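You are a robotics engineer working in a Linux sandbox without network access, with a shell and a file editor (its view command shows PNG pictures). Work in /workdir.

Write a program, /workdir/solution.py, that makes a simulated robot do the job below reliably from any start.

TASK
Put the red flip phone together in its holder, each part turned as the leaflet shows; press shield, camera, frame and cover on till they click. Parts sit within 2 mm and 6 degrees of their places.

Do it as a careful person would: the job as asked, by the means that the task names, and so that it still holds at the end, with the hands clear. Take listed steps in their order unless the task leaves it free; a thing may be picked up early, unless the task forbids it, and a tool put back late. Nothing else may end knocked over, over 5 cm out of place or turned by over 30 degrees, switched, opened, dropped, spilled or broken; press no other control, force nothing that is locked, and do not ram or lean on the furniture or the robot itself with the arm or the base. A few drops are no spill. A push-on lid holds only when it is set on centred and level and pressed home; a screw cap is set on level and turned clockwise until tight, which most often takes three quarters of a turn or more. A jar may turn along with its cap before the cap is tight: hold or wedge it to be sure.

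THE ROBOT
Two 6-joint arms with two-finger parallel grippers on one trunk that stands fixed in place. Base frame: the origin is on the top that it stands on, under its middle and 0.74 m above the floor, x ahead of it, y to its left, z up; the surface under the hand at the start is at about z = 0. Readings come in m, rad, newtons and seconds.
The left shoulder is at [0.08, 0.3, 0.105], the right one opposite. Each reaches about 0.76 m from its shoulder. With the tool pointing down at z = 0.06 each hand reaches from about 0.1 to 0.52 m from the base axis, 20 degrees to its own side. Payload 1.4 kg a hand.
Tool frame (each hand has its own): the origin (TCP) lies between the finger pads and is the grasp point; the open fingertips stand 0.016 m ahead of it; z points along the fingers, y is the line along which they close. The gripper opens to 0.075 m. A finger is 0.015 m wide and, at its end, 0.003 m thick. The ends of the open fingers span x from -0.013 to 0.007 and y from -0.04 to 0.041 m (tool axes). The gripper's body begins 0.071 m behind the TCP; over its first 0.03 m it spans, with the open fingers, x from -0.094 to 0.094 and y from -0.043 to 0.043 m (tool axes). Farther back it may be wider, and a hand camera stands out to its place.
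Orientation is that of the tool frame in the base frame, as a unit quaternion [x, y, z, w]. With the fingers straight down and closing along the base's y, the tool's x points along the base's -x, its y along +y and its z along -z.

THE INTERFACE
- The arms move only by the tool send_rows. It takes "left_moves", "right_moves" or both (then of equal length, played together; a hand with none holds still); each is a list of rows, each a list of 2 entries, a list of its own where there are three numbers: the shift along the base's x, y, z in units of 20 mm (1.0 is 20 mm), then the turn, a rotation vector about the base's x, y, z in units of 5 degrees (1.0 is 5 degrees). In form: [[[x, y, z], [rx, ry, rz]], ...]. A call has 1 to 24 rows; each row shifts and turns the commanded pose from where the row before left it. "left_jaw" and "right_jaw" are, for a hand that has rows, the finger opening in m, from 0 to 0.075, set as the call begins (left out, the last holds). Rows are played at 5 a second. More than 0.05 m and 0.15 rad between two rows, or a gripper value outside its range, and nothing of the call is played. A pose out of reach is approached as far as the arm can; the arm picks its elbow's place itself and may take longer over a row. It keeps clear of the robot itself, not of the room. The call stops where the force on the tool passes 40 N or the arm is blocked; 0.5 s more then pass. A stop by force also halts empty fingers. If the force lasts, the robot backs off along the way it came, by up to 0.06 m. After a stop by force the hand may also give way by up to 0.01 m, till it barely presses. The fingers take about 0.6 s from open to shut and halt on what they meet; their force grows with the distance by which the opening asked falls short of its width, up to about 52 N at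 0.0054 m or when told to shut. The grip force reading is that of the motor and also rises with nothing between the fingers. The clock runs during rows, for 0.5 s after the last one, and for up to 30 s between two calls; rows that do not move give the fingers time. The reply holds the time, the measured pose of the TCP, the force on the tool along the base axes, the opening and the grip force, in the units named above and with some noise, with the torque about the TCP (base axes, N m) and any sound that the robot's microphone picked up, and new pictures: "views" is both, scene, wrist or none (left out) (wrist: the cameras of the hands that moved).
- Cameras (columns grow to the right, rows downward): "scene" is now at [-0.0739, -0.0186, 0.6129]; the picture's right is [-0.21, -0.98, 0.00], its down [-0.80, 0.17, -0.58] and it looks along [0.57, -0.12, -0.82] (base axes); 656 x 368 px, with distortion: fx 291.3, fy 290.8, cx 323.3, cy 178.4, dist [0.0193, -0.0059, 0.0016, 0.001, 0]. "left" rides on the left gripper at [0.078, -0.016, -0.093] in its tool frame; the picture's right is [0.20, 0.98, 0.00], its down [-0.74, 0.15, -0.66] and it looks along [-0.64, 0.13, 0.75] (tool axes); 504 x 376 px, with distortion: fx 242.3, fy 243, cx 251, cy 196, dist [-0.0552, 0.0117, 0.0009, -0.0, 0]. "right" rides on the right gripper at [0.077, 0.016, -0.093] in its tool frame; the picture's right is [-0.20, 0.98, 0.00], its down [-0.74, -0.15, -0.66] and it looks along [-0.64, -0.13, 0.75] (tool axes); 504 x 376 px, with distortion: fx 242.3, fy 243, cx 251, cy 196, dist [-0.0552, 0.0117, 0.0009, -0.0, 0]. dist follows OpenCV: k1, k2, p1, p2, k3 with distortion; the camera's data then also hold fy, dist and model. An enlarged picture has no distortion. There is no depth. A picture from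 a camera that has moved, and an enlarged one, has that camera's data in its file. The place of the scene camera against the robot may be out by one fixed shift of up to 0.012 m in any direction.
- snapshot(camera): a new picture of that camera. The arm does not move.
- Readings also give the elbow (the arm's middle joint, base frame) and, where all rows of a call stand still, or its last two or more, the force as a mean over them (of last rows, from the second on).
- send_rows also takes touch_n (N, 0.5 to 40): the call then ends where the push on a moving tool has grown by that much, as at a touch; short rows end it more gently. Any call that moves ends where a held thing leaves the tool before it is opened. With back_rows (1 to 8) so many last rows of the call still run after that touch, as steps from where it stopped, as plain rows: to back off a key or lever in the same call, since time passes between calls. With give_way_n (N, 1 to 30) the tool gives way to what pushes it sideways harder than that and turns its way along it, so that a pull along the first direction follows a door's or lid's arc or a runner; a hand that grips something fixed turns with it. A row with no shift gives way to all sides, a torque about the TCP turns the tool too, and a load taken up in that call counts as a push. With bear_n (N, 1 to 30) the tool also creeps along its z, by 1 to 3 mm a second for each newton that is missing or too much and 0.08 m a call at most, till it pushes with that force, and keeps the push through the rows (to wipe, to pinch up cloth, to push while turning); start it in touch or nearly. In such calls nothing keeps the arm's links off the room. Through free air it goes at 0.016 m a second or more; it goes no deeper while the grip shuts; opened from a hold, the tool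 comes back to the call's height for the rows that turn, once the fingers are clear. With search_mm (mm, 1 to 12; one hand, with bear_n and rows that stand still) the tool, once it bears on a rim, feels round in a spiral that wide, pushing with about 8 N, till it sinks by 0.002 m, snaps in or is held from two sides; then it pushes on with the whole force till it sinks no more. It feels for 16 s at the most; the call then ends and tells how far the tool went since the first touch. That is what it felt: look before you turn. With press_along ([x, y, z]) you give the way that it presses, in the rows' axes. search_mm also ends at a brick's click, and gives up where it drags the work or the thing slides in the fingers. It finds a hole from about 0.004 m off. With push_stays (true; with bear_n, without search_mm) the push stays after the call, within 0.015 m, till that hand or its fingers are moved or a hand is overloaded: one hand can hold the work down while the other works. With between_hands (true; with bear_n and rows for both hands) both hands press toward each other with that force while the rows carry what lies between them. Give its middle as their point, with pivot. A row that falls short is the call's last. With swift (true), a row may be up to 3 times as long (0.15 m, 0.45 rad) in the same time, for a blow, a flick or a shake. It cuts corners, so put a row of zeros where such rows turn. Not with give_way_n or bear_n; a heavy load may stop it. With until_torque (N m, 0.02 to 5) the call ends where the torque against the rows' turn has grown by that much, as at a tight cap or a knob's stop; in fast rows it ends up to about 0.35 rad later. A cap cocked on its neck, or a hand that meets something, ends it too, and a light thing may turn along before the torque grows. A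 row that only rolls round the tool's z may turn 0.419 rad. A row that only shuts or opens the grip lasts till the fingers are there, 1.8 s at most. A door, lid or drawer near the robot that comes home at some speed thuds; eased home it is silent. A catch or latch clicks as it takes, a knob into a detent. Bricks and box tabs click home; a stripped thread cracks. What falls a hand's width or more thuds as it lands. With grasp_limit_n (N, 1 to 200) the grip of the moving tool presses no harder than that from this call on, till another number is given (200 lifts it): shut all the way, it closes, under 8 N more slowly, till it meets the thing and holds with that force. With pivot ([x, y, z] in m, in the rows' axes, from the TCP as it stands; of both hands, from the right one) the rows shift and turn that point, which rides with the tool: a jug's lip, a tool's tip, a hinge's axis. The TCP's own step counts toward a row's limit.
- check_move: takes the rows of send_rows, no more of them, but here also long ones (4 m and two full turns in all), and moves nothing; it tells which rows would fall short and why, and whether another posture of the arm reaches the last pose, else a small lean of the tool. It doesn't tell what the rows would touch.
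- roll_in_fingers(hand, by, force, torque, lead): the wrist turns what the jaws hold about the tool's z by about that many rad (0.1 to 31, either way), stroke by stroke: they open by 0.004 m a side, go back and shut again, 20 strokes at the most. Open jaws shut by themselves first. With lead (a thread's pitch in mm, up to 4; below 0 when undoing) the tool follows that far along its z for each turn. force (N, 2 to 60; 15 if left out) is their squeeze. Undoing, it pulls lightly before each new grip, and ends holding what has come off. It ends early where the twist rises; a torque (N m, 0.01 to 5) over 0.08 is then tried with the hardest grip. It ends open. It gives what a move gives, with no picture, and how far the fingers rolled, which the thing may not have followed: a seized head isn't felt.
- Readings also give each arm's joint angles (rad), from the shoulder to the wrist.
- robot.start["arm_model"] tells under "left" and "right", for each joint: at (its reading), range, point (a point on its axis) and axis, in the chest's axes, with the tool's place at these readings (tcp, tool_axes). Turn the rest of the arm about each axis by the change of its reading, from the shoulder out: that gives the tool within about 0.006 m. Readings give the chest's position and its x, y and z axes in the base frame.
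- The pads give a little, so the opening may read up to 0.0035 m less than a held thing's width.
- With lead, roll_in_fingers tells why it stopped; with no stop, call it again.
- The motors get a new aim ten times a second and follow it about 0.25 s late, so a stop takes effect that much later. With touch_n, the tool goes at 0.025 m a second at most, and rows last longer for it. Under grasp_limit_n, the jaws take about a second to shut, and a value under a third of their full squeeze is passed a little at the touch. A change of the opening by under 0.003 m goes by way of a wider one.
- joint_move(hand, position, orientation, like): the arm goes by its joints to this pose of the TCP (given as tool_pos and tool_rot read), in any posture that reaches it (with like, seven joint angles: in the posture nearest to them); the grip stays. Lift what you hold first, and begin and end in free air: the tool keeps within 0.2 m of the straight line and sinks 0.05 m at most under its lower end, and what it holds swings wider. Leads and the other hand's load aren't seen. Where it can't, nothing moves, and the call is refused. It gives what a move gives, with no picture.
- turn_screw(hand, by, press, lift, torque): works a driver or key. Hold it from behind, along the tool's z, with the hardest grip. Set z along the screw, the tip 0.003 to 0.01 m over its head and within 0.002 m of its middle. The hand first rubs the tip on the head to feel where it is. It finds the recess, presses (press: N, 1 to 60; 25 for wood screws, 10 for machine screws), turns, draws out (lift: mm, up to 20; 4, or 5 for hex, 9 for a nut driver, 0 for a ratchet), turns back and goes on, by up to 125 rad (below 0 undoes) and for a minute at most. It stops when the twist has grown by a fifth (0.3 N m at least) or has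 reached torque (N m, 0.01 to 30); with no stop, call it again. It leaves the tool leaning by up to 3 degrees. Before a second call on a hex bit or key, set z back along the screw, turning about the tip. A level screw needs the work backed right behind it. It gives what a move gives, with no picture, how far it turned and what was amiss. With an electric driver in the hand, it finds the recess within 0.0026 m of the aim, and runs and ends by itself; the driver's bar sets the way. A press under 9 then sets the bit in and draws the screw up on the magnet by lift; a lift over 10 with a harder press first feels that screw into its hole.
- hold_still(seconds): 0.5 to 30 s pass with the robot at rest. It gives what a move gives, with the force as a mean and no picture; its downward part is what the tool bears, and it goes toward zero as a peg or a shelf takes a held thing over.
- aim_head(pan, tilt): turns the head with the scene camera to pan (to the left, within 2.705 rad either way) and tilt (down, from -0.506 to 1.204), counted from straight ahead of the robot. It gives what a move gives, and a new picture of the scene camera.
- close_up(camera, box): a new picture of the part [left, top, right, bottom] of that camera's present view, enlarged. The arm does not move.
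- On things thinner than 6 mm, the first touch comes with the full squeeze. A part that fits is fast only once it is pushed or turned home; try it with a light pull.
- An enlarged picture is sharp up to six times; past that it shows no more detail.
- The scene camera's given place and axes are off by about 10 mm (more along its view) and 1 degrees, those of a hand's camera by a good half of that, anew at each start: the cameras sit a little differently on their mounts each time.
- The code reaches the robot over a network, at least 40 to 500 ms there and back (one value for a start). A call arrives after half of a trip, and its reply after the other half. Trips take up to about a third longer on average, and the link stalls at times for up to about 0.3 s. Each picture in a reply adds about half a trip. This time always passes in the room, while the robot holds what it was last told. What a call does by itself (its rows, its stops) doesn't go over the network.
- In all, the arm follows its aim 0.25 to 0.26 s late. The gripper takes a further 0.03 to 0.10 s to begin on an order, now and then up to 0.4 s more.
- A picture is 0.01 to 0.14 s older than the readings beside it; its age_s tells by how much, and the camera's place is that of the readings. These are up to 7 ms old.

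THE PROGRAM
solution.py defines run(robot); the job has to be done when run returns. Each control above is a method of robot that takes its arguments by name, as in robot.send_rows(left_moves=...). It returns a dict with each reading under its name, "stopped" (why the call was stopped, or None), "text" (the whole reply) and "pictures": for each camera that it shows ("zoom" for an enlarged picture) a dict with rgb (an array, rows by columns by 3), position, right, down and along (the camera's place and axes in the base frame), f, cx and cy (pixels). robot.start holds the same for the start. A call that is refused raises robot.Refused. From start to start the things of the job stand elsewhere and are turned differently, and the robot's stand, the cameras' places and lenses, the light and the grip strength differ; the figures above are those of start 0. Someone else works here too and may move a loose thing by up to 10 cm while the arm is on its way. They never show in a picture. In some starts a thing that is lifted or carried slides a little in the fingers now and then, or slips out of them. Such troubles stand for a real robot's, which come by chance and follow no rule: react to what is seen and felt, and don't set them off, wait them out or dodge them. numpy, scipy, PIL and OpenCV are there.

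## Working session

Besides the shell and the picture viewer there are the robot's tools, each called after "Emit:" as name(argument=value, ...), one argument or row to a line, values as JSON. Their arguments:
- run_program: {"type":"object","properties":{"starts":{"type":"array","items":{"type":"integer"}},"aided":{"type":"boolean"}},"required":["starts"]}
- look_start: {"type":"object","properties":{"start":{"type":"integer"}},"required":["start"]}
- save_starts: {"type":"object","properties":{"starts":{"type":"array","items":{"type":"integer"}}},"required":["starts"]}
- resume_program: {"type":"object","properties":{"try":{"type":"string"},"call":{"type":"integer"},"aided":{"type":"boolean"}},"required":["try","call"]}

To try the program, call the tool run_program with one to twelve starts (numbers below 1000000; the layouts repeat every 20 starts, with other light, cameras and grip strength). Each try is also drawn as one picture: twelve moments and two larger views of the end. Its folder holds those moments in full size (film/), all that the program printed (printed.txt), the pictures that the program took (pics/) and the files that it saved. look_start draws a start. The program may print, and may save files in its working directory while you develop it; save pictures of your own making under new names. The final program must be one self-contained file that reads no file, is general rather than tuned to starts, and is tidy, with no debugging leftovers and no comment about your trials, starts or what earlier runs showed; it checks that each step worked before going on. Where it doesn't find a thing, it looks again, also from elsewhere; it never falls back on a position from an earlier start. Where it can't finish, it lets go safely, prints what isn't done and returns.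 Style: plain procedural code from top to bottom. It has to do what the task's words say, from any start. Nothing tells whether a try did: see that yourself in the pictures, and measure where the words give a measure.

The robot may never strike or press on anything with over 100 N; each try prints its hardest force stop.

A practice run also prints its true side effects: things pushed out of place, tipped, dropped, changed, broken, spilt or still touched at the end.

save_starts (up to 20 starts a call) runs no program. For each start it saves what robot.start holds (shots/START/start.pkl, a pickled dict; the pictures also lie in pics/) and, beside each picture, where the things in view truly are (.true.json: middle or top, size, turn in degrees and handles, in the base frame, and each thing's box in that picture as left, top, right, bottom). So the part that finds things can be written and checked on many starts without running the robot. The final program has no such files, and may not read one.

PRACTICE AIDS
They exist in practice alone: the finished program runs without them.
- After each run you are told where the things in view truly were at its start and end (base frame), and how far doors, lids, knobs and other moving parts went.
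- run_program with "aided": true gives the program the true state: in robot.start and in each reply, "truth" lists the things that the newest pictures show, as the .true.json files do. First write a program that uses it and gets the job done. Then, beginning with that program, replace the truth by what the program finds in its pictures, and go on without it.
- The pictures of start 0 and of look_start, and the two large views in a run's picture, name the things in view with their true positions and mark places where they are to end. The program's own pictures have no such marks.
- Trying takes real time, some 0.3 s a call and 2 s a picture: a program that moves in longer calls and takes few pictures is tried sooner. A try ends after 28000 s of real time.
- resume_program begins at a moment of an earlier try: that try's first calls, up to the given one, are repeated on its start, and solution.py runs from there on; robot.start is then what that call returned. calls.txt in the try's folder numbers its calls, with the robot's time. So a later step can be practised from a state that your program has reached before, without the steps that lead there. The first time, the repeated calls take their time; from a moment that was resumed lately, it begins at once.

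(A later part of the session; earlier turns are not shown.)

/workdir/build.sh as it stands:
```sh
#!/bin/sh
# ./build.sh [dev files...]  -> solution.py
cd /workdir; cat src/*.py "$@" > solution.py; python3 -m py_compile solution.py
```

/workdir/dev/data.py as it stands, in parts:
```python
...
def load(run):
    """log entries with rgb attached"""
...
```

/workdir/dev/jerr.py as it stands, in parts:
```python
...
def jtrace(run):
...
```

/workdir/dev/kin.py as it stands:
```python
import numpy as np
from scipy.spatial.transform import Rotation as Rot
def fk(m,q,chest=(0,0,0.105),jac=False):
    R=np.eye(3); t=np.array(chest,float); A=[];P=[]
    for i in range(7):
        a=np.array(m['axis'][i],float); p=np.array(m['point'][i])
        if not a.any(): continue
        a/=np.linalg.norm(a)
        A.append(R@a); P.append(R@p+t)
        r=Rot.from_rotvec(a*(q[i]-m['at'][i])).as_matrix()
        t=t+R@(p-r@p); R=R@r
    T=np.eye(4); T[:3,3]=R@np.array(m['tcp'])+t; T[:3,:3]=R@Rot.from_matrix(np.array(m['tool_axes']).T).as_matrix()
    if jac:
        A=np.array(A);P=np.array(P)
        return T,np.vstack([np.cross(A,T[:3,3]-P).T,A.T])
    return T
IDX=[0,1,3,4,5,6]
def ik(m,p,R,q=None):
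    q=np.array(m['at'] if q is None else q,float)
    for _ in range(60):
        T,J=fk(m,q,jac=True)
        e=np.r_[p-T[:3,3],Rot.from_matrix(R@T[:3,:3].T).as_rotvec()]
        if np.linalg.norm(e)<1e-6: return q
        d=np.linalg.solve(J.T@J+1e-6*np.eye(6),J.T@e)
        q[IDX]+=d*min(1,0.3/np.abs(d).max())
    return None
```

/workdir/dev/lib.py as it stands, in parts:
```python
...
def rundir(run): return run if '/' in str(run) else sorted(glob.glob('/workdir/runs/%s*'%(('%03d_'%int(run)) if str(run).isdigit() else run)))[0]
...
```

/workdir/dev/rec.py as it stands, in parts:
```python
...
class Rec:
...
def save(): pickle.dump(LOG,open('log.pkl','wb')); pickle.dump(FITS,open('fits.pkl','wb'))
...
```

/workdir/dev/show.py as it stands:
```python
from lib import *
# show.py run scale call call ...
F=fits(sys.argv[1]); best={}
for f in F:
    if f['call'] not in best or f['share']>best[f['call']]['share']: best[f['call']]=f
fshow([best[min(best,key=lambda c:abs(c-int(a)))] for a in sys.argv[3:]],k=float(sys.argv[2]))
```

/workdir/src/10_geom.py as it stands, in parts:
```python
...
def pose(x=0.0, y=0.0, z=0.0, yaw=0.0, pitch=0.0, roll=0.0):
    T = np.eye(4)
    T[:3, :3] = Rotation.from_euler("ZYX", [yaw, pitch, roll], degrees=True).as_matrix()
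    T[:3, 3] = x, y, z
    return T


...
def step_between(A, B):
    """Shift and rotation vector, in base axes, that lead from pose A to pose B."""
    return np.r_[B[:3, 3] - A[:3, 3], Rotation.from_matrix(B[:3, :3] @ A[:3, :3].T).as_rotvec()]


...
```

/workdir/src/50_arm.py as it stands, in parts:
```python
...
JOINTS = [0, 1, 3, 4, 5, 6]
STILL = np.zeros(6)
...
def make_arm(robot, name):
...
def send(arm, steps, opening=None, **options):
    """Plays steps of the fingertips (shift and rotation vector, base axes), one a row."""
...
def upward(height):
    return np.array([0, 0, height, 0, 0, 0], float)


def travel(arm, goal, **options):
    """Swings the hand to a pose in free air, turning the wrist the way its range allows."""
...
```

```bash
cd /workdir/dev; cat > j2.py <<'E'
from jerr import *
np.set_printoptions(formatter={'float':lambda x:'%6.2f'%x})
run=sys.argv[1]; rd=rundir(run); L=pickle.load(open(rd+'/log.pkl','rb')); st=int(rd.split('start')[-1])
s=pickle.load(open('/workdir/shots/%d/start.pkl'%(st%20),'rb'))
T=jtrace(run)
for a in sys.argv[2:]:
    lo,hi=map(int,a.split('-'))
    for t in T:
        if lo<=t['i']<=hi:
            d=L[t['i']-1]; h=t['h']; _,J=fk(s['arm_model'][h],np.array(d[h+'_joint angles']),jac=True)
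            print(t['i'],'%2d'%t['n'],t['dp'],np.round((t['qc']-t['qm'])*1000).astype(int),-J.T@np.r_[d[h+'_ft_force'],d[h+'_wrist_torque']])
    print(J)
E
python3 j2.py 9 112-150; python3 j2.py 015_start13 41-62
```

```text
112  1 [ -0.60   0.10  -2.00] [ 2 -4 -4  4  5  7] [  0.13  -0.82  -0.25   0.38  -0.04   0.07]
113  1 [ -1.50   0.10   1.10] [  2   0   4 -12   5   7] [  0.01   0.42   0.84   0.48  -0.02   0.07]
114  1 [ -0.30  -0.00  -1.70] [ 2 -4 -2  2  5  7] [  0.02  -0.89  -0.97  -0.25   0.00   0.01]
115  1 [ -1.20   0.20   1.20] [  2   0   6 -12   5   7] [ -0.26   0.66   0.76   0.20   0.13   0.02]
116  1 [  0.40  -0.00  -1.30] [ 2 -4 -1  2  5  5] [  0.12  -0.81  -0.88  -0.24  -0.04   0.04]
117  1 [ -1.50   0.10   1.00] [  2   0   4 -12   5   7] [  0.13  -0.10  -0.07  -0.03  -0.05   0.10]
118  1 [ -0.40  -0.30  -1.80] [ 2 -4 -4  2  5  5] [  0.20  -0.94  -0.90  -0.18  -0.13   0.07]
119  1 [ -2.20  -0.20   0.60] [  2   0   3 -10   5   5] [  0.18   0.30   0.95   0.67  -0.06   0.02]
120  1 [  0.30  -0.60  -1.40] [ 0 -4 -1  2  5  5] [  0.24  -0.82  -1.29  -0.63  -0.13   0.11]
121  1 [ -1.40  -0.40   1.00] [  2   0   4 -10   5   5] [  0.19   0.15   0.30   0.16  -0.08   0.09]
122  1 [  0.20   0.30  -1.20] [ 2 -4 -1  2  5  5] [ -0.24  -0.60  -1.03  -0.51   0.10   0.00]
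123  1 [ -0.10  -0.00   1.90] [  2   0  10 -10   5   5] [  0.27   0.21   0.44   0.26  -0.12   0.09]
124  1 [  0.80   0.10  -1.20] [ 2 -4  1  2  5  5] [ -0.14  -0.63  -1.14  -0.60   0.04   0.05]
125  1 [ -1.50   0.20   0.80] [  2   0   4 -10   5   5] [  0.07   0.31   0.66   0.37  -0.04   0.09]
126  1 [  1.30  -0.20  -0.70] [ 2 -4  3  2  5  5] [ -0.03  -0.96  -1.59  -0.78   0.05  -0.02]
127  1 [ -0.40  -0.00   1.80] [  2   0   8 -12   5   5] [  0.15   0.70   0.83   0.26  -0.04   0.05]
128  1 [ -0.40  -0.00  -1.70] [ 2 -4 -2  2  5  5] [ -0.12  -0.52  -0.36   0.07   0.07   0.04]
129  1 [ -1.70  -0.00   1.20] [  2   0   4 -12   5   5] [ -0.09   0.41   0.80   0.42   0.02   0.06]
130  1 [ -0.40  -0.20  -1.70] [ 2 -3 -4  2  5  5] [  0.03  -0.65  -0.38   0.13   0.00   0.01]
131  1 [ -1.20  -0.10   1.10] [  2   0   4 -10   5   5] [  0.22   0.96   1.06   0.31  -0.12   0.06]
132  1 [ -0.80   0.10   0.00] [ 2  2 -4  2  5  5] [ -0.44  -0.61  -1.85  -1.34   0.22  -0.01]
133  1 [ -1.00  -0.40  -1.20] [ 0 -7  6 -8  5  5] [  0.22   0.45   1.69   1.28  -0.10   0.07]
134  1 [ -0.10  -0.20   0.30] [ 0  2 -1  2  5  5] [  0.01  -0.50  -2.02  -1.56  -0.03   0.09]
135  1 [ -1.50  -0.10  -1.70] [ 0 -7  4 -8  5  5] [ -0.13   0.43   1.51   1.08   0.06   0.03]
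136  1 [ -0.30  -0.00   0.10] [ 2  1 -3  2  5  5] [  0.05  -0.53  -1.80  -1.34   0.00   0.02]
137  1 [ -0.80  -0.00  -0.80] [ 2 -7  6 -8  5  5] [ -0.01   0.54   1.94   1.47   0.04   0.02]
138  1 [ -1.30   0.30   0.20] [ 2  4 -6  2  5  5] [ -0.05  -0.84  -2.21  -1.51   0.02   0.04]
139  1 [ -1.00   0.20  -1.00] [ 2 -7  6 -8  5  5] [ -0.08   0.42   1.99   1.59  -0.00   0.06]
140  1 [ -1.20  -0.10   0.30] [ 2  4 -6  2  5  5] [ -0.01  -0.75  -1.88  -1.26   0.06   0.04]
141  1 [ -1.50  -0.10  -1.00] [ 2 -6  4 -8  5  5] [  0.05   0.38   1.64   1.30  -0.00   0.04]
142  1 [ -0.50   0.20   0.20] [ 2  2 -3  2  5  5] [ -0.07  -0.64  -2.14  -1.58   0.00   0.02]
143  1 [ -1.20   0.10  -0.70] [ 2 -6  4 -8  5  5] [  0.05   0.17   1.62   1.43  -0.04   0.01]
144  1 [ -0.00  -0.40   0.60] [ 0  2 -1  2  5  5] [  0.18  -0.93  -2.06  -1.31  -0.06  -0.00]
145  1 [ -0.60  -0.50  -0.80] [ 2 -7  6 -8  5  5] [ -0.03   0.36   1.90   1.55  -0.03   0.01]
146  1 [ -0.60   0.10   0.40] [ 2  4 -4  2  5  5] [ -0.09  -0.50  -2.00  -1.52   0.04   0.03]
147  1 [ -0.50   0.20  -0.60] [ 2 -7  8 -8  5  5] [  0.10   0.15   1.73   1.55  -0.05   0.07]
148  1 [ -0.50   0.20   0.70] [ 2  4 -3  2  5  5] [ -0.29  -0.53  -1.77  -1.32   0.16  -0.05]
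149  1 [ -0.50  -0.20  -1.00] [ 2 -7  8 -8  5  5] [ -0.04   0.37   1.67   1.33   0.04   0.01]
150  1 [ -0.30   0.20   0.40] [ 2  2 -3  2  5  5] [  0.25  -0.62  -1.89  -1.38  -0.06   0.05]
[[ -0.00  -0.05  -0.29  -0.24   0.00  -0.00]
 [ -0.36   0.00   0.00   0.00   0.17  -0.04]
 [ -0.00  -0.34  -0.22   0.02  -0.00   0.00]
 [  0.00   0.00   0.00   0.00   1.00  -0.09]
 [  0.00   1.00   1.00   1.00  -0.00   0.01]
 [ -1.00   0.00  -0.00   0.00   0.09   1.00]]
41 13 [ -0.53   1.25   1.16] [-1  2  1  2  8 10] [  0.27  -1.73  -2.90  -2.33  -0.18   0.37]
43 14 [ -0.98   0.35  -3.89] [-2 -6 -4  5  1 -1] [  0.38  -1.05  -0.84  -0.26  -0.10   0.03]
45 10 [ -0.24   0.16  -2.45] [ 1 -5  0  2  2 -1] [  0.13  -1.60  -1.72  -0.89  -0.06   0.13]
47 12 [  0.89  -0.17  -2.58] [ 1 -4 -3  6 -2 -4] [  0.09  -1.30  -2.27  -1.68  -0.08   0.21]
49 10 [  0.08   0.32  -2.76] [ 0 -8  4 -1  3 -2] [ -0.14   1.60   2.79   2.11   0.16  -0.31]
51 10 [  0.44   0.38  -1.34] [ 1 -9 10 -6  1 -2] [ -0.06  -0.97  -2.11  -1.71  -0.05   0.22]
53 10 [  0.46  -0.37  -2.21] [  1   4 -14  13  -1  -3] [ -0.04   0.16   0.12   0.07  -0.02  -0.02]
55 10 [  1.16   0.14  -0.94] [ 1 -8 10 -6  2  0] [ -0.47  -1.82  -2.89  -2.08   0.07   0.23]
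57 10 [  0.22   0.19  -1.62] [ 2 -3 -4  7  3 -2] [ -0.02   0.89   0.85   0.40   0.02  -0.06]
59 10 [ -0.61   0.84  -1.68] [-1 -3 -4  6  4 -1] [  0.29   1.85   1.85   0.93  -0.01  -0.09]
61 10 [  0.45   0.59   1.09] [ 1 -1  5 -2  5 -1] [ -0.10  -1.35  -2.73  -2.16  -0.02   0.27]
[[ -0.34  -0.04  -0.18  -0.17   0.12  -0.00]
 [  0.31  -0.05  -0.18  -0.17  -0.12   0.04]
 [  0.00  -0.44  -0.25  -0.00  -0.02   0.00]
 [  0.00  -0.72  -0.72  -0.72  -0.69   0.15]
 [  0.00   0.70   0.70   0.70  -0.71   0.04]
 [  1.00   0.00   0.00   0.00  -0.14  -0.99]]
```

```bash
cd /workdir/dev; python3 - <<'E'
from lib import *
L=pickle.load(open(rundir(9)+'/log.pkl','rb'))
for a,b in ((2,21),(21,61),(61,91),(171,201)):
    F=np.array([d['left_ft_force']+d['left_wrist_torque'] for d in L[a:b]]); print(L[a]['tag'],np.diff(F,axis=0).std(0)/2**.5)
    print(F[:,0].round(0))
L=pickle.load(open(rundir('015_start13')+'/log.pkl','rb'))
print(L[20]['pictures'])
E
cat > e10.py <<'E'


def run(robot):
    robot=Rec(robot); arm=make_arm(robot,'right')
    f=lambda a,n=1:' '.join('%.*f'%(n,x) for x in a)
    travel(arm,pose(420,-300,60,0,-6))
    def series(name,calls,**k):
        TAG[0]=name; P=[]; h0=arm['hand']
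        for rows in calls:
            send(arm,[np.r_[r,np.zeros(6-len(r))] for r in rows],**k); P.append(np.r_[step_between(h0,arm['hand'])[:3],arm['force'][0]])
        for a in range(4): print(name,'xyzF'[a],f(np.array(P)[:,a]))
    for s in (0.009,0.025,0.045,0.09):
        series('pre',[[[0,-6,0],[0,0,0],[0,6,0]]])
        series('slow%g'%s,[[[0,s,0]]*max(int(round(0.2/s)),1)]*14)
    series('x8',[[[-8,-4,0],[0,0,0],[8,4,0]]]*14)
    series('x8r',[[[-8,-4,0,0,0,0.003],[0,0,0],[8,4,0,0,0,-0.003]]]*14)
    series('x8s',[[[-8,-4,0],[0,0,0],[7,3.5,0]]+[[0.125,0.0625,0]]*8]*14)
    series('x8w',[[[-8,-4,0],[0,0,0],[8,4,0]]]*14,swift=True)
    save()
E
cd ..; ./build.sh dev/rec.py dev/e10.py
```

```text
tiny [0.3  0.76 0.51 0.04 0.02 0.02]
[2. 2. 2. 2. 2. 2. 2. 2. 2. 2. 2. 2. 2. 2. 1. 1. 1. 2. 2.]
y.1 [0.79 0.59 0.69 0.02 0.02 0.02]
[ 2.  1. -2. -3. -4. -4. -2. -2. -3. -2. -2. -1.  3.  3. -0.  0. -0. -0. -0.  0. -1. -1. -1. -1. -0. -0. -0. -1. -0. -0. -2. -2. -2. -1. -2. -2. -1. -2. -3. -3.]
y-.2 [2.16 0.44 0.74 0.02 0.02 0.02]
[-2. -3. -3. -3.  1. -1. -2. -1. -1. -0.  3.  2.  3.  3.  3.  3. -3. -2. -3.  3.  3.  2.  2.  3. -4. -3.  2.  2. -5.  2.]
z-.2 [1.19 0.62 0.47 0.02 0.02 0.02]
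[ 6.  6.  1.  1.  5.  5.  5.  4.  5.  4.  2.  1.  2.  2.  0. -0. -0.  3.  0. -0.  3.  3.  3.  3.  2.  2.  2.  2.  1.  1.]
{'zoom': {'position': array([ 0.19, -0.15,  0.12]), 'right': array([-0.15,  0.99,  0.05]), 'down': array([0.63, 0.05, 0.78]), 'along': array([ 0.77,  0.15, -0.63]), 'f': 424.0, 'cx': 318.8, 'cy': 314.4, 'age_s': 0.046, 'n': 11}}
```

Emit:
run_program(
  starts=[13],
)

```text
start 13: the program ran to its end; ended at 225 s after 117 calls; force stops 0; side effects: none; picture: runs/016_start13/film.png
truly, at the start (base frame, m): flip phone housing middle [0.288, -0.138, 0.007], turned -70.0 degrees; key mat middle [0.305, 0.186, 0.015], turned -84.0 degrees; circuit board middle [0.296, 0.266, 0.015], turned -84.0 degrees; sim card middle [0.425, -0.191, 0.013], turned -90.0 degrees; ringer middle [0.426, -0.241, 0.015], turned -90.0 degrees; flat battery middle [0.426, -0.3, 0.016], turned -90.0 degrees; shield can middle [0.424, -0.098, 0.014], turned -90.0 degrees; camera module middle [0.425, -0.146, 0.016], turned -90.0 degrees; middle frame middle [0.214, 0.041, 0.005], turned -162.0 degrees; battery cover middle [0.287, 0.349, 0.015], turned -84.0 degrees; narrow parts rest middle [0.425, -0.202, 0.007], turned -90.0 degrees; wide parts rest middle [0.296, 0.266, 0.007], turned -84.0 degrees; case hood middle [0.41, 0.565, 0.04], turned -90.0 degrees; leaflet middle [0.622, 0.016, 0.133], turned -89.0 degrees; board rest middle [0.46, 0.675, 0.007], turned -90.0 degrees; contact plate middle [0.35, 0.685, 0.007], turned -90.0 degrees
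truly, at the end (base frame, m): flip phone housing middle [0.288, -0.138, 0.007], turned -70.0 degrees; key mat middle [0.305, 0.186, 0.015], turned -84.0 degrees; circuit board middle [0.296, 0.266, 0.015], turned -84.0 degrees; sim card middle [0.425, -0.191, 0.013], turned -90.0 degrees; ringer middle [0.426, -0.241, 0.015], turned -90.0 degrees; flat battery middle [0.426, -0.3, 0.016], turned -90.0 degrees; shield can middle [0.424, -0.098, 0.014], turned -90.0 degrees; camera module middle [0.425, -0.146, 0.016], turned -90.0 degrees; middle frame middle [0.214, 0.041, 0.005], turned -162.0 degrees; battery cover middle [0.287, 0.349, 0.015], turned -84.0 degrees; narrow parts rest middle [0.425, -0.202, 0.007], turned -90.0 degrees; wide parts rest middle [0.296, 0.266, 0.007], turned -84.0 degrees; case hood middle [0.41, 0.565, 0.04], turned -90.0 degrees; leaflet middle [0.622, 0.016, 0.133], turned -89.0 degrees; board rest middle [0.46, 0.675, 0.007], turned -90.0 degrees; contact plate middle [0.35, 0.685, 0.007], turned -90.0 degrees
pre x 0.7
pre y -3.1
pre z 0.0
pre F 0.0
slow0.009 x 0.2 0.3 0.4 0.4 0.5 0.6 0.6 0.7 0.7 0.7 0.7 0.8 0.8 0.8
slow0.009 y 0.2 0.3 0.3 0.6 0.6 0.6 0.6 0.6 0.6 0.6 0.6 0.6 0.6 0.6
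slow0.009 z 0.2 0.4 0.5 0.6 0.7 0.8 0.8 0.8 0.9 0.9 0.9 0.9 0.9 1.0
slow0.009 F 0.9 0.3 0.4 0.7 0.7 0.4 0.2 1.2 0.7 0.5 0.8 0.5 -0.1 -0.5
pre x -0.2
pre y -0.8
pre z 0.0
pre F -0.4
slow0.025 x 0.1 0.2 0.3 0.3 0.4 0.4 0.4 0.5 0.5 0.6 0.6 0.6 0.6 0.6
slow0.025 y 0.3 0.3 0.4 0.4 0.4 0.5 0.5 0.5 0.5 0.6 0.6 0.6 0.6 0.7
slow0.025 z 0.1 0.2 0.3 0.3 0.4 0.4 0.5 0.5 0.5 0.5 0.5 0.5 0.5 0.5
slow0.025 F -1.3 0.1 0.3 0.5 0.2 0.1 -0.1 -0.3 0.2 0.3 0.9 -0.2 0.7 1.3
pre x -0.2
pre y 0.0
pre z 0.0
pre F 3.5
slow0.045 x -0.1 -0.2 -0.2 -0.3 -0.3 -0.3 -0.5 -0.5 -0.5 -0.5 -0.5 -0.6 -0.6 -0.6
slow0.045 y 0.1 0.2 0.2 0.2 0.3 0.3 0.3 0.3 0.3 0.4 0.4 0.4 0.4 0.4
slow0.045 z 0.0 -0.1 -0.1 -0.1 -0.1 -0.1 0.1 0.1 0.1 0.1 0.1 0.1 0.1 0.1
slow0.045 F 4.1 2.7 2.9 3.2 3.0 2.3 2.1 1.5 1.4 1.1 1.4 1.1 1.9 1.1
pre x -0.1
pre y -1.3
pre z 0.1
pre F 4.4
slow0.09 x -0.0 0.0 0.1 0.1 -0.0 -0.0 -0.1 -0.2 -0.2 -0.2 0.4 0.4 0.5 0.6
slow0.09 y 0.5 0.3 0.7 0.5 1.0 0.8 1.4 1.2 1.7 1.5 2.3 2.3 2.2 2.8
slow0.09 z 0.0 -0.1 -0.1 -0.1 -0.2 -0.1 0.0 -0.1 0.0 0.0 0.5 0.6 0.7 0.8
slow0.09 F 1.9 4.3 3.1 1.3 3.6 2.4 2.6 3.8 2.0 0.9 -4.0 -4.0 -3.1 -4.3
x8 x -0.5 -0.9 -0.4 1.7 -0.1 -0.0 1.2 -2.4 -0.4 -0.8 -0.6 0.5 1.3 -0.6
x8 y -0.7 -1.7 -0.3 -0.4 -0.7 -0.6 -0.3 -0.9 -0.3 -1.2 -1.0 0.5 1.5 -0.5
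x8 z 0.6 0.4 -0.3 0.0 -0.5 -0.3 0.9 -0.1 0.5 0.2 -0.1 1.0 0.8 -0.2
x8 F -5.3 -5.9 -5.8 -6.0 -5.4 -5.8 -6.0 -5.9 -4.9 -5.4 -5.4 -6.3 -5.0 -6.1
x8r x 1.2 1.5 -0.8 0.8 -0.5 -0.1 0.2 1.0 -0.8 0.6 2.4 1.1 0.7 -0.1
x8r y 0.5 0.6 0.2 -0.4 -0.7 0.9 0.4 -0.6 1.1 1.7 1.2 1.4 1.0 0.5
x8r z 0.2 0.5 -0.0 1.7 0.3 0.0 -0.1 0.3 -1.1 -1.6 0.0 0.6 0.3 -0.1
x8r F -5.4 -5.4 -5.4 -4.9 -6.2 -5.9 -6.0 -6.2 -5.0 -5.9 -5.8 -5.5 -5.8 -6.0
x8s x 1.0 -0.4 0.4 0.1 -0.8 -0.6 -0.1 -0.6 -1.8 -0.5 -1.6 -1.0 -1.2 -3.0
x8s y 0.5 1.6 0.6 1.2 0.8 2.4 2.8 3.1 3.1 3.0 3.1 3.6 4.2 4.1
x8s z 1.5 1.0 1.6 0.2 0.9 1.2 0.8 1.3 0.7 0.9 0.4 0.8 1.1 0.8
x8s F -5.1 -4.1 -6.2 -7.0 -5.2 -2.0 -4.5 -6.7 -6.9 -5.7 -5.5 -5.9 -1.1 -5.4
x8w x -0.4 0.1 -2.0 -1.3 0.9 -0.6 -0.1 -2.1 -0.8 -0.9 1.3 1.5 0.2 -0.3
x8w y 0.3 0.3 0.3 0.3 -0.9 -1.0 0.3 -0.0 -0.0 0.1 0.4 -0.8 0.8 -0.4
x8w z 0.4 0.8 0.3 -0.4 0.1 -0.6 0.1 -0.2 -0.4 0.1 0.4 0.8 -0.2 -0.5
x8w F -5.2 -5.8 -5.4 -5.6 -6.3 -6.3 -5.7 -6.5 -5.6 -6.2 -5.7 -5.7 -5.4 -4.6
```

```bash
cd /workdir/dev; python3 - <<'E'
from lib import *
L=pickle.load(open(rundir(16)+'/log.pkl','rb'))
for tag in ('slow0.09','x8','x8r','x8w'):
    D=[d for d in L if d['tag']==tag]
    Q=np.array([d['right_joint angles'] for d in D])[:,JOINTS]*1000
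    print(tag,Q.std(0),np.diff([d['clock'] for d in D])); print(np.round(Q-Q.mean(0)).astype(int).T)
L=pickle.load(open(rundir(9)+'/log.pkl','rb'))
for tag in ('x+-6','z+-4','y+-4'):
    D=[d for d in L if d['tag']==tag][::2]
    Q=np.array([d['left_joint angles'] for d in D])[:,JOINTS]*1000
    print(tag,Q.std(0))
L=pickle.load(open(rundir(8)+'/log.pkl','rb'))
for tag in ('rep1','rep3','rep6','dith1','dith2'):
    D=[d for d in L if d['tag']==tag and d['call']=='send_rows']
    Q=np.array([d['left_joint angles'] for d in D])[:,JOINTS]*1000
    print(tag,Q.std(0),np.std([d['left_tool_pos'] for d in D],0)*1000)
E
```

```text
slow0.09 [1.64 0.96 1.46 0.52 0.   1.67] [1.  1.  0.9 0.9 1.  1.  0.9 1.  0.9 1.  0.9 1.  0.9]
[[-2 -2 -2 -2  0  0  0  0  1  1  1  3  1  3]
 [ 1  1  1  1  1 -1 -1 -1 -1 -1  1  1  1  1]
 [ 1  1  1  1  1  1  1  1  1  1 -1 -1 -3 -3]
 [ 0  0  0  0  0  0  0  0  0  0  0  0  0  2]
 [ 0  0  0  0  0  0  0  0  0  0  0  0  0  0]
 [-2 -2 -2 -2 -2 -2  0  0  0  0  2  2  2  2]]
x8 [1.86 2.42 3.92 1.01 0.   1.12] [1.1 1.2 1.1 1.2 1.1 1.2 1.1 1.2 1.1 1.2 1.2 1.1 1.2]
[[-1 -2  1 -1 -1 -1  1 -1  1 -1 -1  3  5  1]
 [ 0 -2  0  5  3  1  1 -4 -2 -2 -2 -2  3  1]
 [-1  3  1 -6 -1 -1 -4  8  1  3  3 -1 -8 -2]
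 [ 1  0  0 -2  0 -2  0  0  0  0 -2  0  1  1]
 [ 0  0  0  0  0  0  0  0  0  0  0  0  0  0]
 [-1 -1 -1 -1 -1 -1 -1 -1 -1 -1 -1  1  2  2]]
x8r [2.16 2.47 4.36 2.4  0.   0.  ] [1.2 1.1 1.2 1.1 1.2 1.1 1.2 1.1 1.2 1.1 1.2 1.1 1.2]
[[-1 -1 -1 -3 -4  1 -1 -4  1  3  1  3  1 -1]
 [ 4  2 -3 -3 -1 -1 -3 -1 -3  2  4  0  0 -3]
 [-6 -8  5 -2  1  1  3 -1  8  3 -6 -2 -2  3]
 [ 2  2  2  2  4  1 -3 -3 -3 -3 -3  1  1 -1]
 [ 0  0  0  0  0  0  0  0  0  0  0  0  0  0]
 [ 0  0  0  0  0  0  0  0  0  0  0  0  0  0]]
x8w [1.19 2.61 4.56 1.85 0.   0.  ] [1.1 1.2 1.1 1.2 1.1 1.2 1.1 1.2 1.1 1.2 1.1 1.2 1.1]
[[ 1  1  1  1 -2 -2  1  0  0  1  1 -2  1  0]
 [ 0  0 -4 -2  2  2  2 -6 -2 -4  2  4  4  2]
 [-2 -2  5  3 -6  1  0  8  3  3 -6 -9 -4  0]
 [ 2  2  0  0  0  0 -2 -2 -2 -2 -2  2  4  0]
 [ 0  0  0  0  0  0  0  0  0  0  0  0  0  0]
 [ 0  0  0  0  0  0  0  0  0  0  0  0  0  0]]
x+-6 [0.8  1.1  1.62 0.   0.   0.  ]
z+-4 [0.6  0.3  2.16 0.6  0.   0.8 ]
y+-4 [1.2 0.8 0.8 0.  0.  0. ]
rep1 [1.5  0.4  1.96 1.79 0.98 1.26] [0.56 0.22 0.23]
rep3 [0.98 3.87 2.94 2.48 0.   0.98] [0.26 0.3  0.69]
rep6 [0.98 0.49 1.5  0.98 1.26 0.8 ] [0.33 0.19 0.24]
dith1 [0.   0.8  1.26 0.   1.5  1.5 ] [0.26 0.08 0.31]
dith2 [1.26 0.98 0.98 0.98 0.4  1.17] [0.5  0.31 0.23]
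```

```bash
cd /workdir/dev; cat > e10.py <<'E'


def run(robot):
    robot=Rec(robot); arm=make_arm(robot,'right')
    travel(arm,pose(420,-300,60,0,-6))
    def series(name,calls,**k):
        TAG[0]=name
        for rows in calls: send(arm,[np.r_[r,np.zeros(6-len(r))] for r in rows],**k)
    Z=[0,0,0]
    series('x8',[[[-8,-4,0],Z,[8,4,0]]]*12)
    series('x8z',[[[-8,-4,0],Z,Z,Z,[8,4,0],Z,Z]]*12)
    for v in (3,1,0.4):
        series('v%g'%v,[[[-12,-12,0],Z,[6,6,0]]+[[v,v,0]]*int(round(6/v))]*12)
    series('pre',[[[-20,-20,0],[-20,-20,0],[5,5,0]]])
    series('r1',[[[1,1,0]]]*20)
    series('r.3',[[[.3,.3,0]]]*20)
    series('r3',[[[3,3,0]]]*12)
    save()
E
cd ..; ./build.sh dev/rec.py dev/e10.py
```

```text
(no output)
```

Emit:
run_program(
  starts=[13,0],
)

```text
start 13: the program ran to its end; ended at 176 s after 114 calls; force stops 0; side effects: none; picture: runs/017_start13/film.png
truly, at the start (base frame, m): flip phone housing middle [0.288, -0.138, 0.007], turned -70.0 degrees; key mat middle [0.305, 0.186, 0.015], turned -84.0 degrees; circuit board middle [0.296, 0.266, 0.015], turned -84.0 degrees; sim card middle [0.425, -0.191, 0.013], turned -90.0 degrees; ringer middle [0.426, -0.241, 0.015], turned -90.0 degrees; flat battery middle [0.426, -0.3, 0.016], turned -90.0 degrees; shield can middle [0.424, -0.098, 0.014], turned -90.0 degrees; camera module middle [0.425, -0.146, 0.016], turned -90.0 degrees; middle frame middle [0.214, 0.041, 0.005], turned -162.0 degrees; battery cover middle [0.287, 0.349, 0.015], turned -84.0 degrees; narrow parts rest middle [0.425, -0.202, 0.007], turned -90.0 degrees; wide parts rest middle [0.296, 0.266, 0.007], turned -84.0 degrees; case hood middle [0.41, 0.565, 0.04], turned -90.0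 degrees; leaflet middle [0.622, 0.016, 0.133], turned -89.0 degrees; board rest middle [0.46, 0.675, 0.007], turned -90.0 degrees; contact plate middle [0.35, 0.685, 0.007], turned -90.0 degrees
truly, at the end (base frame, m): flip phone housing middle [0.288, -0.138, 0.007], turned -70.0 degrees; key mat middle [0.305, 0.186, 0.015], turned -84.0 degrees; circuit board middle [0.296, 0.266, 0.015], turned -84.0 degrees; sim card middle [0.425, -0.191, 0.013], turned -90.0 degrees; ringer middle [0.426, -0.241, 0.015], turned -90.0 degrees; flat battery middle [0.426, -0.3, 0.016], turned -90.0 degrees; shield can middle [0.424, -0.098, 0.014], turned -90.0 degrees; camera module middle [0.425, -0.146, 0.016], turned -90.0 degrees; middle frame middle [0.214, 0.041, 0.005], turned -162.0 degrees; battery cover middle [0.287, 0.349, 0.015], turned -84.0 degrees; narrow parts rest middle [0.425, -0.202, 0.007], turned -90.0 degrees; wide parts rest middle [0.296, 0.266, 0.007], turned -84.0 degrees; case hood middle [0.41, 0.565, 0.04], turned -90.0 degrees; leaflet middle [0.622, 0.016, 0.133], turned -89.0 degrees; board rest middle [0.46, 0.675, 0.007], turned -90.0 degrees; contact plate middle [0.35, 0.685, 0.007], turned -90.0 degrees

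start 0: the program ran to its end; ended at 185 s after 114 calls; force stops 0; side effects: none; picture: runs/017_start0/film.png
truly, at the start (base frame, m): flip phone housing middle [0.221, 0.077, 0.007], turned 175.0 degrees; key mat middle [0.397, 0.161, 0.015], turned -99.0 degrees; circuit board middle [0.41, 0.24, 0.015], turned -99.0 degrees; sim card middle [0.376, -0.192, 0.013], turned -89.0 degrees; ringer middle [0.377, -0.242, 0.015], turned -89.0 degrees; flat battery middle [0.378, -0.301, 0.016], turned -89.0 degrees; shield can middle [0.374, -0.099, 0.014], turned -89.0 degrees; camera module middle [0.375, -0.147, 0.016], turned -89.0 degrees; middle frame middle [0.123, -0.116, 0.005], turned 134.0 degrees; battery cover middle [0.423, 0.323, 0.015], turned -99.0 degrees; wide parts rest middle [0.41, 0.24, 0.007], turned -99.0 degrees; narrow parts rest middle [0.376, -0.203, 0.007], turned -89.0 degrees; case hood middle [0.41, 0.565, 0.04], turned -90.0 degrees; leaflet middle [0.621, 0.039, 0.133], turned -89.0 degrees; board rest middle [0.46, 0.675, 0.007], turned -90.0 degrees
truly, at the end (base frame, m): flip phone housing middle [0.221, 0.077, 0.007], turned 175.0 degrees; key mat middle [0.397, 0.161, 0.015], turned -99.0 degrees; circuit board middle [0.41, 0.24, 0.015], turned -99.0 degrees; sim card middle [0.376, -0.192, 0.013], turned -89.0 degrees; ringer middle [0.377, -0.242, 0.015], turned -89.0 degrees; flat battery middle [0.378, -0.301, 0.016], turned -89.0 degrees; shield can middle [0.374, -0.099, 0.014], turned -89.0 degrees; camera module middle [0.375, -0.147, 0.016], turned -89.0 degrees; middle frame middle [0.123, -0.116, 0.005], turned 134.0 degrees; battery cover middle [0.423, 0.323, 0.015], turned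 -99.0 degrees; narrow parts rest middle [0.376, -0.203, 0.007], turned -89.0 degrees; wide parts rest middle [0.41, 0.24, 0.007], turned -99.0 degrees; case hood middle [0.41, 0.565, 0.04], turned -90.0 degrees; leaflet middle [0.621, 0.039, 0.133], turned -89.0 degrees; board rest middle [0.46, 0.675, 0.007], turned -90.0 degrees
```

```bash
cd /workdir/dev; python3 - <<'E'
from lib import *
np.set_printoptions(precision=1)
for r in ('017_start13','017_start0'):
  L=pickle.load(open(rundir(r)+'/log.pkl','rb'))
  for tag in ('x8','x8z','v3','v1','v0.4','r1','r.3','r3'):
    D=[d for d in L if d['tag']==tag]
    Q=np.array([d['right_joint angles'] for d in D])[:,JOINTS]*1000; P=np.array([d['right_tool_pos'] for d in D])*1000
    if tag[0]=='r': print(tag); print(np.diff(P,axis=0).T)
    else: print(tag,Q.std(0),P.std(0).round(2).tolist(),P.mean(0))
E
```

```text
x8 [1.7 2.8 4.  2.7 0.  2.3] [1.05, 0.68, 1.0] [ 416.1 -300.5   75.4]
x8z [2.1 1.3 2.2 1.3 0.  1. ] [0.32, 0.82, 0.33] [ 415.9 -300.7   75.7]
v3 [1.6 3.  3.2 1.3 0.  1.7] [0.65, 0.71, 0.61] [ 416.2 -300.7   76.1]
v1 [1.8 1.9 3.5 1.5 0.  2. ] [0.54, 0.66, 0.41] [ 416.4 -301.2   76.1]
v0.4 [1.1 2.  3.9 2.8 0.  1.7] [0.77, 0.42, 0.57] [ 415.6 -300.6   75.9]
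r1
[[ 0.7  1.5  1.6  1.4  2.   0.4  1.   1.   0.4  1.9  1.8  0.4  1.5  0.5  1.7  0.9 -0.1  1.7  0.1]
 [ 1.7  1.1  0.6  0.7  0.9  1.   1.2  0.6  1.9  0.9  0.8  0.8  1.6  1.1  1.3  1.   0.3  2.3  0.1]
 [ 0.2 -0.4 -0.1  0.   0.6  0.2  0.5  0.5 -0.8 -0.3 -0.7  0.5  0.3  0.6 -0.6  0.3 -0.7 -0.3  0. ]]
r.3
[[ 0.3  0.7  0.9 -0.1  0.6  0.  -0.1  0.6 -0.3 -0.1  1.8 -0.1  0.2  0.1  0.1  0.1  0.   0.5 -0.1]
 [ 1.2  0.2  0.3  0.   0.2  0.1  0.   0.3  0.9  0.1  0.3  0.2  1.5  0.   0.1  0.   0.   1.5 -0.1]
 [ 0.3  0.4  0.7  0.  -0.4  0.   0.   0.6  0.1  0.   0.5  0.  -0.3 -0.6  0.   0.1  0.   0.2  0.1]]
r3
[[ 3.   2.9  2.3  3.6  4.1  2.2  2.5  2.   3.8  3.4  3.1]
 [ 3.4  3.1  3.4  2.5  2.4  2.4  3.8  2.7  3.7  2.7  3.8]
 [ 0.2  0.4 -0.3 -0.7  0.5 -1.5  0.7  0.1 -0.1  0.1  1. ]]
x8 [0.8 1.  2.6 1.9 0.  1.2] [0.66, 0.36, 0.35] [ 414.4 -300.    75.9]
x8z [1.1 1.6 2.1 0.9 0.  0. ] [0.52, 0.36, 0.3] [ 415.4 -299.8   75.6]
v3 [0.9 1.2 1.7 0.9 0.  0.9] [0.46, 0.26, 0.38] [ 416.2 -300.2   75.8]
v1 [0.7 1.2 1.8 0.  0.  0.6] [0.44, 0.23, 0.31] [ 416.2 -300.2   75.7]
v0.4 [1.  1.2 2.2 0.9 0.  0.9] [0.34, 0.33, 0.35] [ 416.1 -300.2   75.6]
r1
[[ 2.   1.6  0.   1.3  0.9  1.1  1.9  1.7  0.3  2.   1.   1.   1.6  1.2  1.3  1.1  0.4  1.9  0. ]
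 [ 0.8  1.   0.5  1.3  1.5  1.3  1.   0.4  1.7  0.6  0.6  1.3  1.3  1.1  1.2  1.3  0.5  1.4  0.3]
 [ 0.4  0.5 -0.4 -0.2  0.   0.4  0.2  0.1 -0.5  0.3 -0.2 -0.2  0.6 -0.9  0.7 -0.9  0.3  0.2 -0.6]]
r.3
[[ 0.1  0.4  0.4  0.2  1.4  0.   0.   0.1  0.3  0.   0.1  1.5  0.6  0.1  0.1  0.1  0.5  0.   0. ]
 [ 0.1  0.5  0.4  0.7  0.   0.   0.   0.5  0.4  0.8  0.   0.3  0.8  0.8 -0.1  0.   0.9  0.   0.1]
 [ 0.  -0.2  0.3 -0.6  0.3  0.1  0.  -0.5  0.5 -0.6  0.   0.5  0.4 -0.1 -0.5  0.   0.5  0.1 -0.9]]
r3
[[ 3.   3.1  2.8  2.7  2.9  3.3  2.8  3.2  2.7  2.9  3. ]
 [ 2.7  3.8  3.3  3.2  3.2  2.5  3.6  2.9  3.   3.6  2.9]
 [-0.3  0.1  0.8 -0.8  0.5  0.  -0.5  0.6  0.1 -0.5  1. ]]
```

```bash
cd /workdir/dev; python3 - <<'E'
from lib import *
np.set_printoptions(precision=1)
L=pickle.load(open(rundir(16)+'/log.pkl','rb'))
D=[d for d in L if d['tag']=='slow0.09']
P=np.array([d['right_tool_pos'] for d in D])*1000; print((P-P[0]).T); print(D[0]['args'])
for r in ('017_start13','017_start0'):
  L=pickle.load(open(rundir(r)+'/log.pkl','rb'))
  for tag in ('r1','r.3'):
    D=[d for d in L if d['tag']==tag]
    Q=np.array([d['right_joint angles'] for d in D])[:,JOINTS]*1000; P=np.array([d['right_tool_pos'] for d in D])*1000
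    s=float(tag[1:]); E=P-np.outer(np.arange(len(P)),[s,s,0])
    print(tag); print((E-E.mean(0)).T); print(np.round(np.diff(Q,axis=0)/1.534).astype(int).T[:4])
E
```

```text
[[ 0.   0.   0.1  0.1  0.   0.  -0.1 -0.2 -0.2 -0.2  0.4  0.4  0.5  0.6]
 [ 0.  -0.2  0.2  0.   0.5  0.3  0.9  0.7  1.2  1.   1.8  1.8  1.7  2.3]
 [ 0.  -0.1 -0.1 -0.1 -0.2 -0.1  0.  -0.1  0.   0.   0.5  0.6  0.7  0.8]]
{'right_moves': [[[0.0, 0.0045, 0.0], [0.0, 0.0, 0.0]], [[0.0, 0.0045, 0.0], [0.0, 0.0, 0.0]]]}
r1
[[-1.6 -1.9 -1.4 -0.8 -0.4  0.6 -0.  -0.  -0.  -0.6  0.3  1.1  0.5  1.   0.5  1.2  1.1 -0.   0.7 -0.2]
 [-0.6  0.1  0.2 -0.2 -0.5 -0.6 -0.6 -0.4 -0.8  0.1  0.  -0.2 -0.4  0.2  0.3  0.6  0.6 -0.1  1.2  0.3]
 [-0.3 -0.1 -0.5 -0.6 -0.6 -0.   0.2  0.7  1.2  0.4  0.1 -0.6 -0.1  0.2  0.8  0.2  0.5 -0.2 -0.5 -0.5]]
[[ 3  2  1  3  2  1  2  1  3  1  3  1  4  2  3  1  1  3  0]
 [ 0  4  3  2  4  0  1  3  1  5  5  0  3  1  5  1  3  3  0]
 [-1 -5 -3 -3 -5 -1 -3 -3  0 -6 -3 -1 -6 -3 -3 -4 -1 -5  0]
 [ 0  0  0  0  0  0  1  1  0  0  0  0  2  3  0  1  0  1  0]]
r.3
[[-0.2 -0.2  0.2  0.8  0.4  0.7  0.4 -0.   0.3 -0.3 -0.7  0.8  0.4  0.3  0.1 -0.1 -0.3 -0.6 -0.4 -0.8]
 [-0.6  0.3  0.2  0.2 -0.1 -0.2 -0.4 -0.7 -0.7 -0.1 -0.3 -0.3 -0.4  0.8  0.5  0.3  0.  -0.3  0.9  0.5]
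 [-1.3 -1.  -0.6  0.1  0.1 -0.3 -0.3 -0.3  0.3  0.4  0.4  0.9  0.9  0.6 -0.  -0.   0.1  0.1  0.3  0.4]]
[[ 3  1  0  0  0  0  0  1  1  0  1  0  2  1  0  0  0  3  0]
 [ 0  0  3  0  1  0  0  2 -1  0  4  0  0  2  0  0  0  1  0]
 [-1 -1 -4  0 -2  0  0 -3  0  0 -5  0  0 -1  0  0  0 -2  0]
 [ 0  0  1  0  1  0  0  1  1  0  1  0  0  0  0  0  0  0  1]]
r1
[[-2.3 -1.3 -0.7 -1.7 -1.4 -1.5 -1.4 -0.5  0.2 -0.5  0.5  0.5  0.5  1.1  1.3  1.6  1.7  1.1  2.   1. ]
 [-0.1 -0.3 -0.3 -0.8 -0.6 -0.1  0.3  0.3 -0.4  0.4 -0.1 -0.4 -0.1  0.1  0.3  0.4  0.8  0.2  0.6 -0. ]
 [-0.5 -0.1  0.4  0.  -0.2 -0.2  0.2  0.4  0.5  0.   0.3  0.1 -0.1  0.5 -0.4  0.3 -0.6 -0.3 -0.1 -0.7]]
[[ 2  2  1  3  2  3  3  0  3  1  1  2  3  2  3  2  1  2  0]
 [ 2  1  1  4  1  1  3  3  1  3  2  3  2  4  1  5  0  4  1]
 [-5 -3  0 -3 -2 -3 -5 -5 -1 -5 -3 -2 -5 -3 -3 -3 -1 -6 -1]
 [ 0  0  0  0  0  0  0  1  0  0  0  0  0  0  0  0  0  2  0]]
r.3
[[-0.4 -0.6 -0.5 -0.4 -0.5  0.6  0.3  0.  -0.2 -0.2 -0.5 -0.7  0.5  0.8  0.6  0.4  0.2  0.4  0.1 -0.2]
 [-0.3 -0.5 -0.3 -0.2  0.2 -0.1 -0.4 -0.7 -0.5 -0.4  0.1 -0.2 -0.2  0.3  0.8  0.4  0.1  0.7  0.4  0.2]
 [ 0.2  0.2  0.   0.3 -0.3  0.   0.1  0.1 -0.4  0.1 -0.5 -0.5  0.   0.4  0.3 -0.2 -0.2  0.3  0.4 -0.5]]
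[[ 0  1  1  0  1  0  0  1  0  1  0  1  1  1  0  0  1  0  0]
 [ 0  1  0  1  2  0  0  1  0  1  0  2  3  0  1  0  0  0  3]
 [-1  0 -3  0 -3  0  0 -1 -1  0  0 -5 -3  1 -1  0 -1 -1  0]
 [ 0  0  0  0  1  0  0  0  0  0  0  1  1  0  1  0  0  0  0]]
```

```bash
cd /workdir/dev
cat > e10.py <<'E'


def creep(arm,shift,**k):
    count=max(int(np.ceil(np.abs(shift).max()/0.1)),1)
    path=np.round(np.linspace(0,1,count+1)[:,None]*shift,1)
    return send(arm,np.c_[np.diff(path,axis=0),np.zeros((count,3))],**k)
def run(robot):
    robot=Rec(robot); arm=make_arm(robot,'right')
    f=lambda a,n=1:' '.join('%.*f'%(n,x) for x in a)
    travel(arm,pose(380,-50,60,0,-8))
    out=open('out.txt','w')
    def series(name,calls):
        TAG[0]=name; P=[]; p0=np.array(robot.last['right_tool_pos'])*1000; t=time.time()
        for s,k in calls:
            creep(arm,np.array(s,float),**k); p0=p0+s; P.append(np.r_[np.array(robot.last['right_tool_pos'])*1000-p0,arm['force'][0]])
        for a in range(4): print(name,'xyzF'[a],f(np.array(P)[:,a]),file=out)
        print('wall',time.time()-t,file=out)
    def pre(): send(arm,[np.r_[4,-4,14,0,0,0],STILL,np.r_[-2,2,-7,0,0,0],np.r_[-2,2,-7,0,0,0]])
    pre(); series('z',[([0,0,-0.5],{})]*14); send(arm,[upward(7)])
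    pre(); series('xyz',[([-.5,.5,-0.5],{})]*14); send(arm,[upward(7)])
    pre(); series('cone',[([.2,.2,-1],{})]*7); send(arm,[upward(7)])
    pre(); series('cone-',[([-.2,-.1,-1],{})]*7); send(arm,[upward(7)])
    Z=[0,0,0]
    for i in range(3):
        pre(); series('jaw',[(Z,{}),(Z,dict(opening=50)),(Z,dict(opening=60)),(Z,dict(opening=0,grasp_limit_n=10)),(Z,{}),(Z,dict(opening=60)),(Z,{})])
    out.close(); save()
E
cd ..; ./build.sh dev/rec.py dev/e10.py
```

```text
(no output)
```

Emit:
run_program(
  starts=[13],
)

```text
start 13: the program ran to its end; ended at 123 s after 75 calls; force stops 0; side effects: none; picture: runs/018_start13/film.png
truly, at the start (base frame, m): flip phone housing middle [0.288, -0.138, 0.007], turned -70.0 degrees; key mat middle [0.305, 0.186, 0.015], turned -84.0 degrees; circuit board middle [0.296, 0.266, 0.015], turned -84.0 degrees; sim card middle [0.425, -0.191, 0.013], turned -90.0 degrees; ringer middle [0.426, -0.241, 0.015], turned -90.0 degrees; flat battery middle [0.426, -0.3, 0.016], turned -90.0 degrees; shield can middle [0.424, -0.098, 0.014], turned -90.0 degrees; camera module middle [0.425, -0.146, 0.016], turned -90.0 degrees; middle frame middle [0.214, 0.041, 0.005], turned -162.0 degrees; battery cover middle [0.287, 0.349, 0.015], turned -84.0 degrees; narrow parts rest middle [0.425, -0.202, 0.007], turned -90.0 degrees; wide parts rest middle [0.296, 0.266, 0.007], turned -84.0 degrees; case hood middle [0.41, 0.565, 0.04], turned -90.0 degrees; leaflet middle [0.622, 0.016, 0.133], turned -89.0 degrees; board rest middle [0.46, 0.675, 0.007], turned -90.0 degrees; contact plate middle [0.35, 0.685, 0.007], turned -90.0 degrees
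truly, at the end (base frame, m): flip phone housing middle [0.288, -0.138, 0.007], turned -70.0 degrees; key mat middle [0.305, 0.186, 0.015], turned -84.0 degrees; circuit board middle [0.296, 0.266, 0.015], turned -84.0 degrees; sim card middle [0.425, -0.191, 0.013], turned -90.0 degrees; ringer middle [0.426, -0.241, 0.015], turned -90.0 degrees; flat battery middle [0.426, -0.3, 0.016], turned -90.0 degrees; shield can middle [0.424, -0.098, 0.014], turned -90.0 degrees; camera module middle [0.425, -0.146, 0.016], turned -90.0 degrees; middle frame middle [0.214, 0.041, 0.005], turned -162.0 degrees; battery cover middle [0.287, 0.349, 0.015], turned -84.0 degrees; wide parts rest middle [0.296, 0.266, 0.007], turned -84.0 degrees; narrow parts rest middle [0.425, -0.202, 0.007], turned -90.0 degrees; leaflet middle [0.622, 0.016, 0.133], turned -89.0 degrees; case hood middle [0.41, 0.565, 0.04], turned -90.0 degrees; board rest middle [0.46, 0.675, 0.007], turned -90.0 degrees; contact plate middle [0.35, 0.685, 0.007], turned -90.0 degrees
```

```bash
cd /workdir; cat runs/018*/out.txt
```

```text
z x -0.7 -0.1 0.2 0.4 0.6 0.9 0.6 -0.6 -0.7 -0.8 0.3 0.3 0.7 0.7
z y -0.2 0.6 0.4 0.3 0.6 0.6 -0.3 -0.5 0.0 0.7 0.1 0.3 -0.1 -0.1
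z z -1.9 -0.6 0.0 0.4 0.1 0.3 0.2 -1.1 -0.7 -0.9 -0.6 -0.2 0.3 0.8
z F 6.4 0.7 -0.3 1.1 -1.5 1.9 4.2 5.7 -0.2 4.6 -1.8 0.2 -0.4 -0.5
wall 15.695863246917725
xyz x -0.8 -0.2 -0.1 0.1 0.0 0.1 -0.6 -0.2 -0.5 -0.2 0.3 0.1 -0.1 -0.3
xyz y 0.4 -0.1 -0.2 -0.3 0.7 0.9 -0.0 -0.1 0.8 1.3 0.9 -0.3 0.2 0.7
xyz z -1.6 -1.1 -1.1 -1.1 -0.4 -0.4 -2.3 -2.1 -1.7 -1.6 -0.8 -1.5 -1.5 -1.5
xyz F 6.0 4.1 5.3 3.9 2.0 3.0 6.1 -1.7 4.4 -3.3 3.8 5.3 3.9 4.4
wall 19.69081139564514
cone x 0.5 1.3 0.1 -0.1 1.2 0.4 0.6
cone y -0.1 -0.4 -0.2 -0.3 -0.4 -0.3 -0.6
cone z -0.6 -0.1 -0.2 0.4 0.9 0.8 1.4
cone F 0.0 3.3 3.4 -1.5 -4.2 -5.3 1.4
wall 15.699118375778198
cone- x 0.2 0.1 -0.1 -0.1 -0.1 0.2 -0.0
cone- y -0.1 0.0 -0.3 -0.1 -0.2 0.4 0.4
cone- z -1.8 -1.9 -3.5 -3.0 -3.1 -2.6 -3.1
cone- F 2.9 2.4 3.6 -1.9 4.7 1.5 4.2
wall 14.92018461227417
jaw x 0.5 0.2 0.0 0.3 0.3 0.2 0.1
jaw y 0.4 0.1 0.5 0.6 0.6 0.5 0.5
jaw z -0.5 -1.4 -1.6 -1.5 -1.5 -1.5 -1.5
jaw F 3.3 5.2 4.0 4.9 4.4 5.0 5.1
wall 7.863685607910156
jaw x 0.5 -0.5 -0.3 -0.5 -0.5 -0.4 -0.4
jaw y 0.5 0.4 0.6 0.9 0.9 0.6 0.6
jaw z -0.1 -1.1 -1.1 -1.3 -1.3 -1.2 -1.2
jaw F 3.9 0.5 4.0 1.0 1.6 4.9 5.0
wall 7.498913049697876
jaw x 0.5 -0.3 -0.2 1.4 1.4 1.4 1.4
jaw y 0.4 0.4 0.5 0.7 0.7 1.5 1.5
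jaw z -0.2 -1.5 -1.5 -1.1 -1.1 -0.4 -0.4
jaw F 1.9 -2.6 0.0 0.0 -0.3 -1.8 -1.6
wall 8.606672048568726
```

```bash
cd /workdir/dev
python3 show.py 015_start13 1.2 257 260 310 313 280 301
```

```text
(no output)
```

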